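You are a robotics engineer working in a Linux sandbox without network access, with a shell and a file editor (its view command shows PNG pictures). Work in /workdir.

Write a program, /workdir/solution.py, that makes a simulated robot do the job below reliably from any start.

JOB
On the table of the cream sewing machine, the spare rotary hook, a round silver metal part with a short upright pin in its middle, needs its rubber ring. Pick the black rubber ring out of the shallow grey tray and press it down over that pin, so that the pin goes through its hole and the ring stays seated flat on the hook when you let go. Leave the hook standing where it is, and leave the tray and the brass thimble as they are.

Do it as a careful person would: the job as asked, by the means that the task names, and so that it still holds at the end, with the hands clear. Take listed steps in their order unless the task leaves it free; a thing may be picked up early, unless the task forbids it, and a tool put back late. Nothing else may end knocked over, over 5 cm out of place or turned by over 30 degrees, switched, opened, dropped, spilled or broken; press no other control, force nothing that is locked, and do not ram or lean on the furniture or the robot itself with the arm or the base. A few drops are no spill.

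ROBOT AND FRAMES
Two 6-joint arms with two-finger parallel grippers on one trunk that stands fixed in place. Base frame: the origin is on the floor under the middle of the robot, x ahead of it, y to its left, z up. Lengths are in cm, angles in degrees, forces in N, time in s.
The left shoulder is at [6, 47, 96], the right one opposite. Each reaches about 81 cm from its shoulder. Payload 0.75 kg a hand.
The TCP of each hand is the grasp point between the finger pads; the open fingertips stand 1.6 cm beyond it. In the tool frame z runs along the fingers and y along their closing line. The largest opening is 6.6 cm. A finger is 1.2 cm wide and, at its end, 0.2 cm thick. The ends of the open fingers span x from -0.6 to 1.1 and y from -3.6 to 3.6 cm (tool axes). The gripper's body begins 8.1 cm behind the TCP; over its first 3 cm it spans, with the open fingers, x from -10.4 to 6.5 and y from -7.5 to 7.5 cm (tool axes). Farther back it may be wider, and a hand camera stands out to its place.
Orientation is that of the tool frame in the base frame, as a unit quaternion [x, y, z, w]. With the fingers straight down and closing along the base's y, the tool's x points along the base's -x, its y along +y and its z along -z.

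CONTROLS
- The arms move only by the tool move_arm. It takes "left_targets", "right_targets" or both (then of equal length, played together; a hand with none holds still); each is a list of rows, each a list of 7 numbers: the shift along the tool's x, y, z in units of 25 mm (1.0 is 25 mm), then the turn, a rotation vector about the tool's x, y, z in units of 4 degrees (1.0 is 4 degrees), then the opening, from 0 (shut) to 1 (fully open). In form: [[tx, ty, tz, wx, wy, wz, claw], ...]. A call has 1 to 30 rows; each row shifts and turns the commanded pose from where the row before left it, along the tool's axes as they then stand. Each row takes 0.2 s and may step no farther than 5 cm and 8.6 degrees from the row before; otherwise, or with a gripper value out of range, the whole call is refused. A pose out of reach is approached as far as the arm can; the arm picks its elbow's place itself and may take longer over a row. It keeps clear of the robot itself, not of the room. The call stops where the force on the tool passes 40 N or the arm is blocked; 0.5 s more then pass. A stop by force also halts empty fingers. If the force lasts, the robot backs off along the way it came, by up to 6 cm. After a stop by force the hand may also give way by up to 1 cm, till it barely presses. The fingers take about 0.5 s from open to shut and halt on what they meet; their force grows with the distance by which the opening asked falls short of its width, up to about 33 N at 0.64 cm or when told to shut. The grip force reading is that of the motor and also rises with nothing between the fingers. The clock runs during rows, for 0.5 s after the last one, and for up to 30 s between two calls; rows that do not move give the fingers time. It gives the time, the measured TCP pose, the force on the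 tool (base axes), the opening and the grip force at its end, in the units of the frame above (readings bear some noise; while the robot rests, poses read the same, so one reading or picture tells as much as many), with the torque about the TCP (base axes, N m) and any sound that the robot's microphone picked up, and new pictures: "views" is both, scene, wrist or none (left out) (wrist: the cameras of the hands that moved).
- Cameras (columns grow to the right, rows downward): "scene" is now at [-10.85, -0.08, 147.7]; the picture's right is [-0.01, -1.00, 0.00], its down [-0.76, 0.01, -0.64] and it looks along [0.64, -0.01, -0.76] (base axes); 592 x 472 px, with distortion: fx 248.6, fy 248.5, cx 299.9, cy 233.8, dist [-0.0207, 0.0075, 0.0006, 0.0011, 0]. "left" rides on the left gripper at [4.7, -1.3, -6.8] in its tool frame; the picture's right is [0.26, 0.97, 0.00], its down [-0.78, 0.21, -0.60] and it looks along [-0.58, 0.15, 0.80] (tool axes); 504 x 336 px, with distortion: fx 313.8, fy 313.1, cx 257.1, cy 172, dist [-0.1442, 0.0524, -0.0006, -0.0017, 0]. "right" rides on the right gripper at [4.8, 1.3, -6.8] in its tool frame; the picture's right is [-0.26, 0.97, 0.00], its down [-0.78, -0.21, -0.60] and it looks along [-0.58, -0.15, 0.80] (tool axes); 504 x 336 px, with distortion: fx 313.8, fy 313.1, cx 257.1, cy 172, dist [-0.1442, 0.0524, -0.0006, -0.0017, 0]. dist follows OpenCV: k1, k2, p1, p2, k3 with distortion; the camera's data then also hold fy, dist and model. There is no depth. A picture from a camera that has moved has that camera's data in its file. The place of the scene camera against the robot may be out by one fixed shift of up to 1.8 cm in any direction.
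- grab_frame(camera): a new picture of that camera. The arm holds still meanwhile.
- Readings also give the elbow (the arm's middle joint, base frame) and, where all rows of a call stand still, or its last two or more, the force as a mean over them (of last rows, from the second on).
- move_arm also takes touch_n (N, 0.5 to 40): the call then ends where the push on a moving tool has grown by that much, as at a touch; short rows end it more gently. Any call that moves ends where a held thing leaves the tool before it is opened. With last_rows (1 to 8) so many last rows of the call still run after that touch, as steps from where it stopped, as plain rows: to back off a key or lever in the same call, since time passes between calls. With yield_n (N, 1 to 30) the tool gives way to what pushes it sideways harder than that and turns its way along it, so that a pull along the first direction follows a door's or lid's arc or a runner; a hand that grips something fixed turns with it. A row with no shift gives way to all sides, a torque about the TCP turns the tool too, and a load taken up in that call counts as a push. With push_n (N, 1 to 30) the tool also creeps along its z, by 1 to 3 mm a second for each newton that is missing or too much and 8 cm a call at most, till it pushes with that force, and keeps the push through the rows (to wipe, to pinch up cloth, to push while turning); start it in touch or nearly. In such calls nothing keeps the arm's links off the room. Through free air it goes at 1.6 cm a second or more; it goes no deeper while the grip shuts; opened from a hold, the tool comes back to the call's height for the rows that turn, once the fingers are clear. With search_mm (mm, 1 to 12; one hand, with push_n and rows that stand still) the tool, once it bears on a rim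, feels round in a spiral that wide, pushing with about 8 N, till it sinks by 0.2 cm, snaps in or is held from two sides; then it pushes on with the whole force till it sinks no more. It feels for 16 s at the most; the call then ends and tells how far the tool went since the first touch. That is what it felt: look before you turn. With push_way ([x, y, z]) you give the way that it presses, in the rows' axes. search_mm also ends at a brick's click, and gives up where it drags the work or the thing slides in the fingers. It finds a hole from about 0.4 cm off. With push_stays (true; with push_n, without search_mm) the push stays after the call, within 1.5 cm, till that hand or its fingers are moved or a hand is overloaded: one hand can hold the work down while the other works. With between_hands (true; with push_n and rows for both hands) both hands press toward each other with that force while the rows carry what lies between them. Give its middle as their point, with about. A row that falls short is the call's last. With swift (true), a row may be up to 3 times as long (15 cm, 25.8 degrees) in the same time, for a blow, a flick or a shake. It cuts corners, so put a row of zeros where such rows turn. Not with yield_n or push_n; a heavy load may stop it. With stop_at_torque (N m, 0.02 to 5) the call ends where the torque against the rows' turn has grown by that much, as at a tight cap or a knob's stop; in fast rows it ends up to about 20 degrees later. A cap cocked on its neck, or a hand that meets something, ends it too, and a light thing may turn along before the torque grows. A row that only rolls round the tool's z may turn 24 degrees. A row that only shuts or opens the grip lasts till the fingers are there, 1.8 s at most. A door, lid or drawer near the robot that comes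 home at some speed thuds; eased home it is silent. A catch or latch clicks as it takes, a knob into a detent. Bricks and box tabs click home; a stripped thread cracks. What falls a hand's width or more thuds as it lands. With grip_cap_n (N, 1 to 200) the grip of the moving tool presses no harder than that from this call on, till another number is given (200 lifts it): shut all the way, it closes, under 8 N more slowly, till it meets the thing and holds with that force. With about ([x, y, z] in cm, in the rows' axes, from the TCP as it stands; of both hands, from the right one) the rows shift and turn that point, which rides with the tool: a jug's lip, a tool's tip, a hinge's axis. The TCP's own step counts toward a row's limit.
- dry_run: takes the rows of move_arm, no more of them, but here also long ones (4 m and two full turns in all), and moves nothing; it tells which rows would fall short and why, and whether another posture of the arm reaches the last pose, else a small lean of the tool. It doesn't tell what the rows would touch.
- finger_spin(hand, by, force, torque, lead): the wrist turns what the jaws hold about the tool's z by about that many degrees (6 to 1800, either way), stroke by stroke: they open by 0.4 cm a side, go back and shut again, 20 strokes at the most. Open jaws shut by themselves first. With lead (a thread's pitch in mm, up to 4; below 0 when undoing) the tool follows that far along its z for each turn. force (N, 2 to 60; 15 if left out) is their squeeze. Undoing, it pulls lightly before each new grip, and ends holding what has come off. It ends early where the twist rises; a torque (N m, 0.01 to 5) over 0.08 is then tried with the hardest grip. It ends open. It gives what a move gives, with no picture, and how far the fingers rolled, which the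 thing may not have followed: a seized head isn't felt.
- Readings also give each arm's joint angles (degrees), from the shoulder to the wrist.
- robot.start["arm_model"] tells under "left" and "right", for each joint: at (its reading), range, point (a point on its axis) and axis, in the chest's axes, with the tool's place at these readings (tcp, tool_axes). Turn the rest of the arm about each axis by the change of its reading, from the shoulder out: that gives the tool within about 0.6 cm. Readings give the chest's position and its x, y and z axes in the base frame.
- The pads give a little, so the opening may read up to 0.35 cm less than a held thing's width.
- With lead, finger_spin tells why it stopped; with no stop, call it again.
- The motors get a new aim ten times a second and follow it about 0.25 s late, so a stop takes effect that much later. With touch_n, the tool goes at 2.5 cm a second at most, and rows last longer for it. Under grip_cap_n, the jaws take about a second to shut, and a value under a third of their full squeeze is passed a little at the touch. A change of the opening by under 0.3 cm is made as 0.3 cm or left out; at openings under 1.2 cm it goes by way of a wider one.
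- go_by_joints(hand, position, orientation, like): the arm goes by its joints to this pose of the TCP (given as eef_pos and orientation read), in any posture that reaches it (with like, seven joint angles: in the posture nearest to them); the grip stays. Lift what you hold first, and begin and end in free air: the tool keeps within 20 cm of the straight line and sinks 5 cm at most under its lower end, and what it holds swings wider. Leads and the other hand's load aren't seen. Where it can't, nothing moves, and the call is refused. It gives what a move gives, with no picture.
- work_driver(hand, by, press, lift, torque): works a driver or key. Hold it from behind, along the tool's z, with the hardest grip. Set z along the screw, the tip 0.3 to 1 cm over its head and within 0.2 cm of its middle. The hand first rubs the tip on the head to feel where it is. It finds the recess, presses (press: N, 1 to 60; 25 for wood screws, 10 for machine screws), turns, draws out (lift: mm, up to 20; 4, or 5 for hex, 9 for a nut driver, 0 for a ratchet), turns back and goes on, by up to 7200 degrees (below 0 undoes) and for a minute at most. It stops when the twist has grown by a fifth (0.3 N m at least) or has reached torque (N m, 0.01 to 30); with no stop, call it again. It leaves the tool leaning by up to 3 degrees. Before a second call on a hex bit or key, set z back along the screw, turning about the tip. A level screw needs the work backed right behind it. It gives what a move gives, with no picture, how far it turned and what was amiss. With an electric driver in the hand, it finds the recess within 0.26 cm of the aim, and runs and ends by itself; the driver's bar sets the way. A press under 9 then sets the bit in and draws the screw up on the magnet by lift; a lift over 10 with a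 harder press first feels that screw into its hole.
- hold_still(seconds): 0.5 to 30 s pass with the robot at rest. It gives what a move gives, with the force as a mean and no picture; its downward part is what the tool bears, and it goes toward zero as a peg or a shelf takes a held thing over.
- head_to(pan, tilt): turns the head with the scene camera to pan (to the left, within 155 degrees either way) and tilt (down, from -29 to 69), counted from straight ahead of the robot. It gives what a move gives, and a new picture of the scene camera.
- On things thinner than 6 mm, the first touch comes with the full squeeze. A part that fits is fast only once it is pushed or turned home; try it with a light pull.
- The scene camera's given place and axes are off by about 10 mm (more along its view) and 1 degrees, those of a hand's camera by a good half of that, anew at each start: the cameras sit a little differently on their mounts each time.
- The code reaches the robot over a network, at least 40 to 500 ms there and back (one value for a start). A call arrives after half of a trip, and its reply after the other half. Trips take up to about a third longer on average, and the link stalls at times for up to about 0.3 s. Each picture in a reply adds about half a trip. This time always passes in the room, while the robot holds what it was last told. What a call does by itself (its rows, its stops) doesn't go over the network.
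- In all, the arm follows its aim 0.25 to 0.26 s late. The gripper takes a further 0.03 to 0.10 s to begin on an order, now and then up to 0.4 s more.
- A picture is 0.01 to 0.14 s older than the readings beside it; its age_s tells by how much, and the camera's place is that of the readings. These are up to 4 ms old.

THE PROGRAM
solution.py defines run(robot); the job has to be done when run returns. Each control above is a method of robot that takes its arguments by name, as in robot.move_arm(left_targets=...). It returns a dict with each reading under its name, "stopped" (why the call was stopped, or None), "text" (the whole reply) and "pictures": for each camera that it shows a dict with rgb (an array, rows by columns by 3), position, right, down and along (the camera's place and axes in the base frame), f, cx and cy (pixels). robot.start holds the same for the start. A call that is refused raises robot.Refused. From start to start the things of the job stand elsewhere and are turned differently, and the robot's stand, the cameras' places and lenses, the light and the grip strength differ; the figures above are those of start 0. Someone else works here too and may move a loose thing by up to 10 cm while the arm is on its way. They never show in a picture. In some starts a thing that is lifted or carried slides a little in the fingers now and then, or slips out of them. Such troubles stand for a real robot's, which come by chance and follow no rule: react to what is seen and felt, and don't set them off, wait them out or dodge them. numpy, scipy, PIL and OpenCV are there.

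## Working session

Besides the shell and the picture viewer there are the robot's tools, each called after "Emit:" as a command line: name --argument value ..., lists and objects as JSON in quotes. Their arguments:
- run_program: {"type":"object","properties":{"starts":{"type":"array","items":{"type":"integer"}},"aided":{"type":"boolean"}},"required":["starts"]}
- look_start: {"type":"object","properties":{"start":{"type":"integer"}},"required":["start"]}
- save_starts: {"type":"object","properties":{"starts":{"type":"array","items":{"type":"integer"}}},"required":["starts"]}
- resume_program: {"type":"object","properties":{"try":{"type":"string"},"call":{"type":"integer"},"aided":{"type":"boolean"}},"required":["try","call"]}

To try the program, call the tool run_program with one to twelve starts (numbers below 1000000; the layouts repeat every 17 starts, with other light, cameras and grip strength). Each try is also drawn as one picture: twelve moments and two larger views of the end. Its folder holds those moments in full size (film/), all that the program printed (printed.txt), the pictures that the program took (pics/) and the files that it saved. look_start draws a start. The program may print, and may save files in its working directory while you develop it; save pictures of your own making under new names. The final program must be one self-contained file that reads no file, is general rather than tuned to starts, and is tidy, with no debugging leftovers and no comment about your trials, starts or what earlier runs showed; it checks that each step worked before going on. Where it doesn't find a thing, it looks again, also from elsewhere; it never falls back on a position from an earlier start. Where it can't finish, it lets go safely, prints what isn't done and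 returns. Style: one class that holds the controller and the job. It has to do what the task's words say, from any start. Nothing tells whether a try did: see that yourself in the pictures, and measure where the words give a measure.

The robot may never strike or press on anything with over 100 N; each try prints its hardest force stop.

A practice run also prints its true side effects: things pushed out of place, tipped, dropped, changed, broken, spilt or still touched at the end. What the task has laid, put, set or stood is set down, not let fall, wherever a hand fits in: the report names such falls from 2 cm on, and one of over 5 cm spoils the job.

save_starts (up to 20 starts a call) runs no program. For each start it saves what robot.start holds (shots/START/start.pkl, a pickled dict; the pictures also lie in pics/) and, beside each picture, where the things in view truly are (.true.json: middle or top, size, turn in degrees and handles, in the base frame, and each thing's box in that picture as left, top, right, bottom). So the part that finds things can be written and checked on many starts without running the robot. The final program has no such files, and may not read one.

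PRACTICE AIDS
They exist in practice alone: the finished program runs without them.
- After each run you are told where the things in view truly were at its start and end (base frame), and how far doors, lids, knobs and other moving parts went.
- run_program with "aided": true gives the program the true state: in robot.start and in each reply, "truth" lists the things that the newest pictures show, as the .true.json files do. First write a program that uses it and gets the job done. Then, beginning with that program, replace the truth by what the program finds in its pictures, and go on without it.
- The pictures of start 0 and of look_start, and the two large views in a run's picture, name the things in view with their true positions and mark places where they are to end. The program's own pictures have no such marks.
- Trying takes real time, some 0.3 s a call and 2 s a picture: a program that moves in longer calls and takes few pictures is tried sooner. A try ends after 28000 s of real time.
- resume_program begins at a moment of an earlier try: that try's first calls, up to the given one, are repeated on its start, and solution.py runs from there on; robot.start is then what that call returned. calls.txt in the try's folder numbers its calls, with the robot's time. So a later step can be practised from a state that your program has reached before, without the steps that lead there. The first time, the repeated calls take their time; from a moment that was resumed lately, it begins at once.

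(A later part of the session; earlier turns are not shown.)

Emit:
run_program --starts '[13,10,9,1]' --aided true

```text
start 13: the program ran to its end; ended at 102 s after 49 calls; force stops 0; side effects: none; picture: runs/014_start13/film.png
truly, at the start (base frame, cm): new winder tyre middle [54.0, 2.2, 73.7], turned -90.0 degrees; new rotary hook middle [36.0, -7.4, 74.4], turned -24.0 degrees; new thimble middle [47.0, -13.8, 74.0], turned -90.0 degrees; label tray middle [54.0, 2.2, 73.5], turned 0.0 degrees; coverstitch machine foot lifter middle [69.9, -6.3, 92.2], turned to 70.0 degrees (shut 0.0, open 70.0); coverstitch machine needle bar middle [72.0, -15.0, 88.6], slid to 0.0 (shut 0.0, open 2.4); coverstitch machine presser foot middle [72.0, -13.5, 86.3], slid to 1.2 (shut 0.0, open 1.2); coverstitch machine first tension knob middle [81.0, -19.1, 100.5], turned to 90.0 degrees (shut 0.0, open 180.0)
truly, at the end (base frame, cm): new winder tyre middle [36.1, -7.6, 74.9], turned -92.0 degrees; new rotary hook middle [36.1, -7.5, 74.4], turned -23.0 degrees; new thimble middle [47.0, -13.8, 74.0], turned -90.0 degrees
truly, parts that move: coverstitch machine foot lifter turns from 0 (shut) to 70 (open) degrees: 70 at the start, 70 to 70 on the way, 70 at the end; coverstitch machine needle bar slides from 0 (shut) to 24 (open) mm: 0 at the start, 0 to 0 on the way, 0 at the end; coverstitch machine presser foot slides from 0 (shut) to 12 (open) mm: 12 at the start, 12 to 12 on the way, 12 at the end; coverstitch machine first tension knob turns from 0 (shut) to 180 (open) degrees: 90 at the start, 90 to 90 on the way, 90 at the end; coverstitch machine looper cover turns from 0 (shut) to 85 (open) degrees: 0 at the start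, 0 to 0 on the way, 0 at the end
Done: the ring is seated on the hook.
left mount 0.97 15 [None]

start 10: the program ran to its end; ended at 88 s after 48 calls; force stops 0; side effects: none; picture: runs/014_start10/film.png
truly, at the start (base frame, cm): new winder tyre middle [54.0, -7.4, 73.7], turned -90.0 degrees; new rotary hook middle [36.1, 0.2, 74.4], turned -141.0 degrees; new thimble middle [47.0, -23.4, 74.0], turned -90.0 degrees; label tray middle [54.0, -7.4, 73.5], turned 0.0 degrees; coverstitch machine needle bar middle [72.0, -10.0, 88.6], slid to 0.0 (shut 0.0, open 2.4); coverstitch machine presser foot middle [72.0, -8.5, 86.3], slid to 1.2 (shut 0.0, open 1.2); coverstitch machine feed dog middle [72.0, -9.9, 81.6], slid to 0.0 (shut -0.6, open 0.6); coverstitch machine foot lifter middle [69.9, -1.3, 92.2], turned to 70.0 degrees (shut 0.0, open 70.0); coverstitch machine first tension knob middle [81.0, -14.1, 100.5], turned to 90.0 degrees (shut 0.0, open 180.0)
truly, at the end (base frame, cm): new winder tyre middle [35.9, 0.0, 74.9], turned -71.0 degrees; new rotary hook middle [36.0, 0.2, 74.4], turned -142.0 degrees; new thimble middle [47.0, -23.4, 74.0], turned -90.0 degrees; label tray middle [54.0, -7.4, 73.5], turned 0.0 degrees
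truly, parts that move: coverstitch machine needle bar slides from 0 (shut) to 24 (open) mm: 0 at the start, 0 to 0 on the way, 0 at the end; coverstitch machine presser foot slides from 0 (shut) to 12 (open) mm: 12 at the start, 12 to 12 on the way, 12 at the end; coverstitch machine feed dog slides from -6 (shut) to 6 (open) mm: 0 at the start, 0 to 0 on the way, 0 at the end; coverstitch machine foot lifter turns from 0 (shut) to 70 (open) degrees: 70 at the start, 70 to 70 on the way, 70 at the end; coverstitch machine first tension knob turns from 0 (shut) to 180 (open) degrees: 90 at the start, 90 to 90 on the way, 90 at the end; coverstitch machine looper cover turns from 0 (shut) to 85 (open) degrees: 0 at the start, 0 to 0 on the way, 0 at the end
Done: the ring is seated on the hook.
right mount 0.94 1 [None]

start 9: the program ran to its end; ended at 79 s after 49 calls; force stops 0; side effects: none; picture: runs/014_start9/film.png
truly, at the start (base frame, cm): new winder tyre middle [49.2, 0.0, 73.7], turned -90.0 degrees; new rotary hook middle [39.6, 11.3, 74.4], turned -172.0 degrees; new thimble middle [42.2, -16.0, 74.0], turned -90.0 degrees; label tray middle [49.2, 0.0, 73.5], turned 0.0 degrees; coverstitch machine foot lifter middle [69.9, -1.3, 92.2], turned to 70.0 degrees (shut 0.0, open 70.0); coverstitch machine needle bar middle [72.0, -10.0, 88.6], slid to 0.0 (shut 0.0, open 2.4); coverstitch machine presser foot middle [72.0, -8.5, 86.3], slid to 1.2 (shut 0.0, open 1.2)
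truly, at the end (base frame, cm): new winder tyre middle [39.7, 11.3, 74.9], turned -90.0 degrees; new rotary hook middle [39.7, 11.2, 74.4], turned -172.0 degrees; new thimble middle [42.2, -16.0, 74.0], turned -90.0 degrees
truly, parts that move: coverstitch machine foot lifter turns from 0 (shut) to 70 (open) degrees: 70 at the start, 70 to 70 on the way, 70 at the end; coverstitch machine needle bar slides from 0 (shut) to 24 (open) mm: 0 at the start, 0 to 0 on the way, 0 at the end; coverstitch machine presser foot slides from 0 (shut) to 12 (open) mm: 12 at the start, 12 to 12 on the way, 12 at the end; coverstitch machine first tension knob turns from 0 (shut) to 180 (open) degrees: 90 at the start, 90 to 90 on the way, 90 at the end; coverstitch machine looper cover turns from 0 (shut) to 85 (open) degrees: 0 at the start, 0 to 0 on the way, 0 at the end; coverstitch machine feed dog slides from -6 (shut) to 6 (open) mm: 0 at the start, 0 to 0 on the way, 0 at the end
Done: the ring is seated on the hook.
left mount 0.99 0 [None]

start 1: the program ran to its end; ended at 75 s after 45 calls; force stops 0; side effects: none; picture: runs/014_start1/film.png
truly, at the start (base frame, cm): new winder tyre middle [39.0, 5.0, 73.7], turned -90.0 degrees; new rotary hook middle [28.5, 17.0, 74.4], turned 95.0 degrees; new thimble middle [32.0, -11.0, 74.0], turned -90.0 degrees; label tray middle [39.0, 5.0, 73.5], turned 0.0 degrees; coverstitch machine foot lifter middle [59.9, 3.7, 92.2], turned to 70.0 degrees (shut 0.0, open 70.0); coverstitch machine needle bar middle [62.0, -5.0, 88.6], slid to 0.0 (shut 0.0, open 2.4); coverstitch machine presser foot middle [62.0, -3.5, 86.3], slid to 1.2 (shut 0.0, open 1.2)
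truly, at the end (base frame, cm): new winder tyre middle [28.6, 17.1, 74.9], turned -91.0 degrees; new rotary hook middle [28.6, 16.9, 74.4], turned 95.0 degrees; new thimble middle [32.0, -11.0, 74.0], turned -90.0 degrees; label tray middle [38.9, 5.1, 73.5], turned 0.0 degrees; coverstitch machine foot lifter middle [59.9, 3.7, 92.2], turned to 70.0 degrees (shut 0.0, open 70.0); coverstitch machine needle bar middle [62.0, -5.0, 88.6], slid to 0.0 (shut 0.0, open 2.4)
truly, parts that move: coverstitch machine foot lifter turns from 0 (shut) to 70 (open) degrees: 70 at the start, 70 to 70 on the way, 70 at the end; coverstitch machine needle bar slides from 0 (shut) to 24 (open) mm: 0 at the start, 0 to 0 on the way, 0 at the end; coverstitch machine presser foot slides from 0 (shut) to 12 (open) mm: 12 at the start, 12 to 12 on the way, 12 at the end; coverstitch machine looper cover turns from 0 (shut) to 85 (open) degrees: 0 at the start, 0 to 0 on the way, 0 at the end
Done: the ring is seated on the hook.
left mount 1.00 0 [None]
```

```bash
cd /workdir/runs && for r in 13 9; do sed -n '/grip.hover/,$p' 014_start$r/trace.txt | cut -c1-190 | sed 's/lag \[[^]]*\]//'; echo; done
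```

```text
53.4 l grip.hover [53.08  4.09 75.19] err [-0.05  0.   -0.64]  F 33 -9 w 4.39  | ring [54.0, 2.2, 73.7] 0 hook [36.0, -7.4]
     ring 0.78 (other 0.25) [54.27  3.66 73.71] [0.5 0.7] in hand [-0.4   0.5   1.84] corner 1.57
56.2 l grip.hover [54.04  3.79 74.52] err [-0.   -0.09  0.1 ]  F 30 5 w 4.39  | ring [54.0, 2.2, 73.7] 0 hook [36.0, -7.4]
     ring 0.83 (other 0.17) [54.3   3.52 73.67] [0.3 0.8] in hand [ 0.04 -0.02  0.93] corner 0.94
59.5 l grip.hover [54.41  3.24 73.61] err [-0.09 -0.1   0.03]  F 32 6 w 4.39  | ring [54.0, 2.2, 73.7] 0 hook [36.0, -7.4]
     ring 0.80 (other 0.27) [54.26  3.49 73.66] [0.6 0.5] in hand [ 0.23  0.08 -0.17] corner 0.04
62.6 l grip.set_jaws [54.4   3.14 73.68]   F 8 6 w 2.99  
64.8 l thread.rise [54.25  3.21 76.84] err [-0.14  0.07 -0.17]  F 9 -9 w 2.99  
70.6 l thread.carry [36.85 -6.51 77.67] err [ 0.14 -0.02  0.34]  F 26 -7 w 2.86  | ring [36.1, -7.7, 77.8] 5 hook [36.0, -7.4]
     ring 0.81 (other 0.35) [36.63 -6.21 77.64] [3.4 4. ] in hand [ 0.35 -0.03 -0.13] corner 0.12
     hook 0.72 (other 0.15) [36.52 -6.02 74.54] [-0.1  1.2]
     ring-hook [ 0.11 -0.19  3.1 ] true [ 0.1 -0.3  3.2]
73.7 l thread.<genexpr>.carry [36.85 -6.14 76.71] err [ 0.11  0.18 -0.01]  F 5 5 w 2.85  | ring [36.1, -7.3, 76.8] 5 hook [36.0, -7.4]
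     ring 0.81 (other 0.35) [36.64 -5.84 76.68] [3.6 3.5] in hand [ 0.35 -0.03 -0.13] corner 0.12
     hook 0.68 (other 0.25) [36.56 -5.97 74.61] [-1.4  0.9]
     ring-hook [0.08 0.13 2.07] true [0.1 0.1 2.2]
76.4 l thread.<genexpr>.carry [36.8  -6.25 76.25] err [ 0.03  0.03 -0.14]  F 6 6 w 2.85  | ring [36.0, -7.4, 76.3] 5 hook [36.0, -7.4]
     ring 0.80 (other 0.32) [36.58 -5.94 76.22] [3.9 3.7] in hand [ 0.35 -0.03 -0.14] corner 0.12
     hook 0.72 (other 0.17) [36.57 -5.95 74.57] [-0.1 -0.4]
     ring-hook [0.01 0.02 1.65] true [0.  0.  1.7]
80.6 l thread.carry [36.88 -6.37 75.08] err [ 0.09 -0.11  0.19]  F 7 5 w 2.85  | ring [36.0, -7.5, 75.1] 6 hook [36.0, -7.4]
     ring 0.67 (other 0.27) [36.64 -6.05 75.07] [3.5 3.1]
     ring-hook [ 0.07 -0.09  0.5 ] true [ 0.  -0.1  0.5] in hand [ 0.36 -0.04 -0.16] corner 0.10
83.5 l press [36.93 -6.52 74.88]   F 14 10 w 2.83  | ring [36.1, -7.7, 75.0] 5 hook [36.1, -7.5]
     ring 0.54 (other 0.25) [36.65 -6.13 74.91] [4.9 2.1]
     ring-hook [ 0.08 -0.17  0.34] true [ 0.  -0.2  0.4] in hand [ 0.41 -0.05 -0.24] corner 0.04
85.8 l press [36.98 -6.51 75.17] err [ 0.1  -0.14  0.04]  F 10 -9 w 2.83  | ring [36.1, -7.6, 75.3] 4 hook [36.1, -7.5]
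     ring 0.75 (other 0.33) [36.72 -6.13 75.21] [4.  0.9]
     ring-hook [ 0.15 -0.18  0.64] true [ 0.  -0.1  0.7] in hand [ 0.39 -0.04 -0.23] corner 0.05
88.3 l let_go.set_jaws [36.99 -6.53 75.29]   F 14 -8 w 5.43  | ring [36.1, -7.6, 74.9] 0 hook [36.1, -7.5]
     ring 0.76 (other 0.23) [36.68 -6.14 74.81] [ 0.3 -0.2]
     ring-hook [ 0.11 -0.18  0.24] true [ 0.  -0.1  0.3] in hand [ 0.65 -0.08  0.22] corner 0.57
91.2 l let_go.rise [37.1  -6.53 77.74] err [ 0.11 -0.   -0.05]  F 10 -9 w 5.43  | ring [36.1, -7.6, 74.9] 0 hook [36.1, -7.5]
     ring 0.81 (other 0.21) [36.59 -6.22 74.86] [1.  0.2]
     ring-hook [ 0.02 -0.27  0.29] true [ 0.  -0.1  0.3] in hand [ 1.74 -0.35  2.35] corner 2.97
93.9 l seated.hover [35.68 -4.84 77.76] err [-0.14 -0.18 -0.  ]  F 29 2 w 5.43  | ring [36.1, -7.6, 74.9] 0 hook [36.1, -7.5]
     ring 0.83 (other 0.05) [36.43 -6.21 75.02] [-0.2 -0.1]
     ring-hook [-0.14 -0.26  0.45] true [ 0.  -0.1  0.3]
ATTEMPT None left 15.150478038950675
96.8 l go_to_station.rise [35.71 -4.78 80.62] err [0.03 0.06 0.02]  F 11 -10 w 5.43  
101.6 l go_to_station [28.36 31.75 98.55] err [-0.03 -0.15  0.55]  F 16 2 w 6.6  

31.4 l grip.hover [48.54  2.12 74.59] err [-0.14  0.09 -0.67]  F 29 -6 w 4.4  | ring [49.2, 0.0, 73.7] 0 hook [39.6, 11.3]
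     ring 0.75 (other 0.33) [49.48  1.44 73.26] [0.7 0.1] in hand [-0.62  0.21  1.64] corner 1.46
33.9 l grip.hover [49.21  1.67 73.98] err [-0.1   0.04  0.05]  F 27 4 w 4.4  | ring [49.2, 0.0, 73.7] 0 hook [39.6, 11.3]
     ring 0.70 (other 0.30) [49.55  1.41 73.27] [0.7 0.1] in hand [-0.16  0.07  0.82] corner 0.85
36.8 l grip.hover [49.69  1.26 73.14] err [-0.01 -0.    0.  ]  F 29 5 w 4.4  | ring [49.2, 0.0, 73.7] 0 hook [39.6, 11.3]
     ring 0.63 (other 0.30) [49.53  1.42 73.29] [ 1.2 -0. ] in hand [ 0.17 -0.   -0.22] corner -0.01
39.2 l grip.set_jaws [49.66  1.21 73.15]   F 19 4 w 2.99  
41.2 l thread.rise [49.63  1.2  76.39] err [-0.03 -0.01 -0.31]  F 8 -7 w 2.99  
45.7 l thread.carry [40.41 11.96 77.78] err [ 0.19 -0.27  0.91]  F 18 -7 w 2.99  
47.1 l thread.carry [40.37 12.21 77.24] err [ 0.14 -0.02  0.37]  F 5 4 w 2.99  | ring [39.9, 10.9, 77.8] 1 hook [39.6, 11.3]
     ring 0.78 (other 0.29) [40.19 12.35 77.39] [0.6 1. ] in hand [ 0.16 -0.03 -0.21] corner -0.02
     hook 0.70 (other 0.35) [39.91 12.76 74.36] [-0.7  0.9]
     ring-hook [ 0.29 -0.41  3.03] true [ 0.3 -0.4  3.2]
50.1 l thread.<genexpr>.carry [40.08 12.73 76.29] err [-0.01  0.1  -0.07]  F 8 6 w 2.99  | ring [39.6, 11.4, 76.8] 1 hook [39.6, 11.3]
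     ring 0.78 (other 0.23) [39.92 12.84 76.42] [0.7 0.2] in hand [ 0.14 -0.03 -0.18] corner 0.01
     hook 0.77 (other 0.34) [40.05 12.74 74.25] [-6.   1.1]
     ring-hook [-0.13  0.11  2.17] true [0.  0.1 2.2]
52.4 l thread.<genexpr>.carry [39.98 12.85 75.68] err [-0.23  0.23 -0.19]  F 8 5 w 2.99  | ring [39.5, 11.5, 76.2] 1 hook [39.6, 11.3]
     ring 0.81 (other 0.32) [39.81 12.98 75.83] [ 1.6 -0.5] in hand [ 0.15 -0.03 -0.21] corner -0.01
     hook 0.67 (other 0.22) [40.06 12.74 74.24] [-4.6  2.4]
     ring-hook [-0.25  0.24  1.59] true [-0.1  0.2  1.6]
55.2 l thread.<genexpr>.carry [40.1  12.71 76.18] err [-0.13  0.1  -0.06]  F 9 -8 w 2.99  | ring [39.6, 11.4, 76.7] 1 hook [39.6, 11.3]
     ring 0.78 (other 0.25) [39.94 12.83 76.32] [1.2 0.8] in hand [ 0.15 -0.03 -0.19] corner 0.00
     hook 0.75 (other 0.32) [40.02 12.7  74.22] [-5.   0.1]
     ring-hook [-0.08  0.13  2.09] true [0.  0.1 2.1]
57.5 l thread.<genexpr>.carry [40.09 12.58 75.86] err [-0.1   0.    0.02]  F 14 6 w 2.99  | ring [39.6, 11.2, 76.4] 1 hook [39.6, 11.3]
     ring 0.78 (other 0.37) [39.96 12.68 75.95] [0.3 0.8] in hand [ 0.12 -0.02 -0.14] corner 0.04
     hook 0.66 (other 0.16) [40.   12.77 74.24] [-2.   1.6]
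     ring-hook [-0.05 -0.1   1.71] true [ 0.  -0.1  1.8]
61.3 l thread.carry [40.18 12.73 74.41] err [ 0.05  0.06 -0.04]  F 7 6 w 2.99  | ring [39.6, 11.3, 74.9] 1 hook [39.6, 11.3]
     ring 0.70 (other 0.07) [39.98 12.88 74.56] [ 1.  -0.9]
     ring-hook [-0.02  0.11  0.32] true [0.  0.  0.3] in hand [ 0.18 -0.04 -0.22] corner -0.02
63.3 l press [40.37 12.59 74.33]   F 18 15 w 2.99  | ring [39.8, 11.2, 74.9] 0 hook [39.7, 11.2]
     ring 0.78 (other 0.14) [40.2  12.73 74.49] [ 0.4 -1. ]
     ring-hook [ 0.2  -0.04  0.25] true [0.1 0.  0.3] in hand [ 0.15 -0.02 -0.23] corner -0.03
65.2 l press [40.22 12.72 74.33] err [ 0.04 -0.01 -0.13]  F 14 -9 w 2.99  | ring [39.7, 11.3, 74.9] 0 hook [39.7, 11.2]
     ring 0.71 (other 0.12) [40.04 12.86 74.5 ] [ 0.7 -1.1]
     ring-hook [0.03 0.09 0.26] true [0.  0.1 0.3] in hand [ 0.15 -0.03 -0.23] corner -0.03
68.1 l let_go.set_jaws [40.22 12.77 74.33]   F 6 -1 w 5.39  | ring [39.7, 11.3, 74.9] 0 hook [39.7, 11.2]
     ring 0.72 (other 0.14) [40.02 12.87 74.54] [ 0.8 -1.1]
     ring-hook [0.02 0.1  0.3 ] true [0.  0.1 0.3] in hand [ 0.13 -0.07 -0.26] corner -0.07
70.5 l let_go.rise [40.34 12.65 76.87] err [ 0.12 -0.12  0.04]  F 10 -9 w 5.39  | ring [39.7, 11.3, 74.9] 0 hook [39.7, 11.2]
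     ring 0.82 (other 0.25) [40.   12.81 74.52] [ 0.7 -0.8]
     ring-hook [-0.01  0.04  0.28] true [0.  0.1 0.3] in hand [ 1.16 -0.16  2.08] corner 2.49
73.4 l seated.hover [39.55 13.1  77.12] err [-0.06 -0.07 -0.32]  F 19 2 w 5.39  | ring [39.7, 11.3, 74.9] 0 hook [39.7, 11.2]
     ring 0.69 (other 0.01) [39.65 12.49 74.95] [1.3 1.4]
     ring-hook [-0.35 -0.28  0.71] true [0.  0.1 0.3]
ATTEMPT None left 0.0
75.9 l go_to_station.rise [39.48 13.07 80.49] err [-0.07 -0.02 -0.11]  F 9 -8 w 5.39  
79.3 l go_to_station [28.3  31.84 98.44] err [-0.08 -0.06  0.44]  F 13 1 w 6.59  
```

```bash
cd /workdir/runs && for r in 13 9; do grep -E "^[0-9]" 014_start$r/trace.txt | sed -n '/inspect/,/grip.set/p' | sed 's/| ring.*//; s/ w .*//' | cut -c1-150; echo; done
```

```text
31.9 l inspect.hover [31.97  3.89 86.47] err [-0.09  0.09 -0.13] lag [-0.2  0.7 -0.3  0.2 -0.6 -0.2] F 18 1
35.6 l inspect.hover [34.27 -2.23 80.91] err [ 0.02  0.22 -0.15] lag [ 0.1  0.7 -0.7  0.4  0.3 -0.4] F 23 1
38.6 l inspect.hover [35.56 -3.72 78.31] err [-0.04 -0.05 -0.05] lag [-0.3  0.5 -0.3  0.8 -0.1 -0.7] F 25 2
43.8 l inspect.hover [41.33 15.07 85.15] err [ 0.08  0.02 -0.45] lag [-0.2 -1.5  0.2 -0.2  0.3  0.1] F 19 -5
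47.9 l inspect.hover [52.4   6.98 80.66] err [-0.11  0.13 -0.08] lag [-0.2  0.8 -0.9 -0.3  0.5 -0. ] F 32 1
50.6 l inspect.hover [52.58  4.57 77.82] err [-0.2  -0.05 -0.08] lag [ 0.2  0.6 -0.7  0.1  0.  -0.2] F 34 3
53.4 l grip.hover [53.08  4.09 75.19] err [-0.05  0.   -0.64] lag [ 0.3 -2.2  0.2 -0.5 -0.1  0.3] F 33 -9
56.2 l grip.hover [54.04  3.79 74.52] err [-0.   -0.09  0.1 ] lag [-0.2  0.7 -0.7 -0.4  0.2  0.2] F 30 5
59.5 l grip.hover [54.41  3.24 73.61] err [-0.09 -0.1   0.03] lag [ 0.1  0.6 -0.5 -0.2 -0.1 -0.1] F 32 6
62.6 l grip.set_jaws [54.4   3.14 73.68]  lag [ 0.1  0.6 -0.3 -0.5 -0.2  0.2] F 8 6

12.5 l inspect.hover [29.6  21.22 86.78] err [ 0.1  -0.01  0.18] lag [-0.   0.6  0.5  0.5 -0.5 -0.3] F 8 7
16.2 l inspect.hover [37.42 15.11 80.34] err [ 0.19 -0.07  0.09] lag [-0.1  0.5 -0.2  0.5 -0.4 -0.3] F 14 2
18.8 l inspect.hover [38.42 14.33 78.16] err [-0.03  0.31 -0.13] lag [ 0.2  0.5 -0.5  0.2  0.1  0.1] F 15 2
20.9 l inspect.rise [38.29 14.36 78.25] err [-0.13  0.03 -0.35] lag [ 0.1 -1.5 -0.5  0.5  0.2 -0.6] F 9 -9
23.3 l inspect.hover [38.54 10.68 85.61] err [-0.02 -0.02  0.01] lag [ 0.1 -1.5 -0.5  0.5  0.2 -0.6] F 8 -8
26.7 l inspect.hover [46.64  3.81 80.06] err [-0.07  0.01 -0.16] lag [-0.3  0.3 -0.3  0.4  0.  -0.3] F 25 1
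29.1 l inspect.hover [48.13  2.71 77.41] err [0.17 0.07 0.07] lag [-0.  -0.1  0.6  0.4 -0.8 -0.4] F 28 2
31.4 l grip.hover [48.54  2.12 74.59] err [-0.14  0.09 -0.67] lag [-0.1 -2.1  0.4  0.5 -0.1 -0.4] F 29 -6
33.9 l grip.hover [49.21  1.67 73.98] err [-0.1   0.04  0.05] lag [-0.1  0.1  0.1  0.5 -0.4 -0.3] F 27 4
36.8 l grip.hover [49.69  1.26 73.14] err [-0.01 -0.    0.  ] lag [-0.   0.1  0.1  0.2 -0.3 -0.1] F 29 5
39.2 l grip.set_jaws [49.66  1.21 73.15]  lag [-0.1  0.1  0.2  0.2 -0.4 -0.1] F 19 4
```

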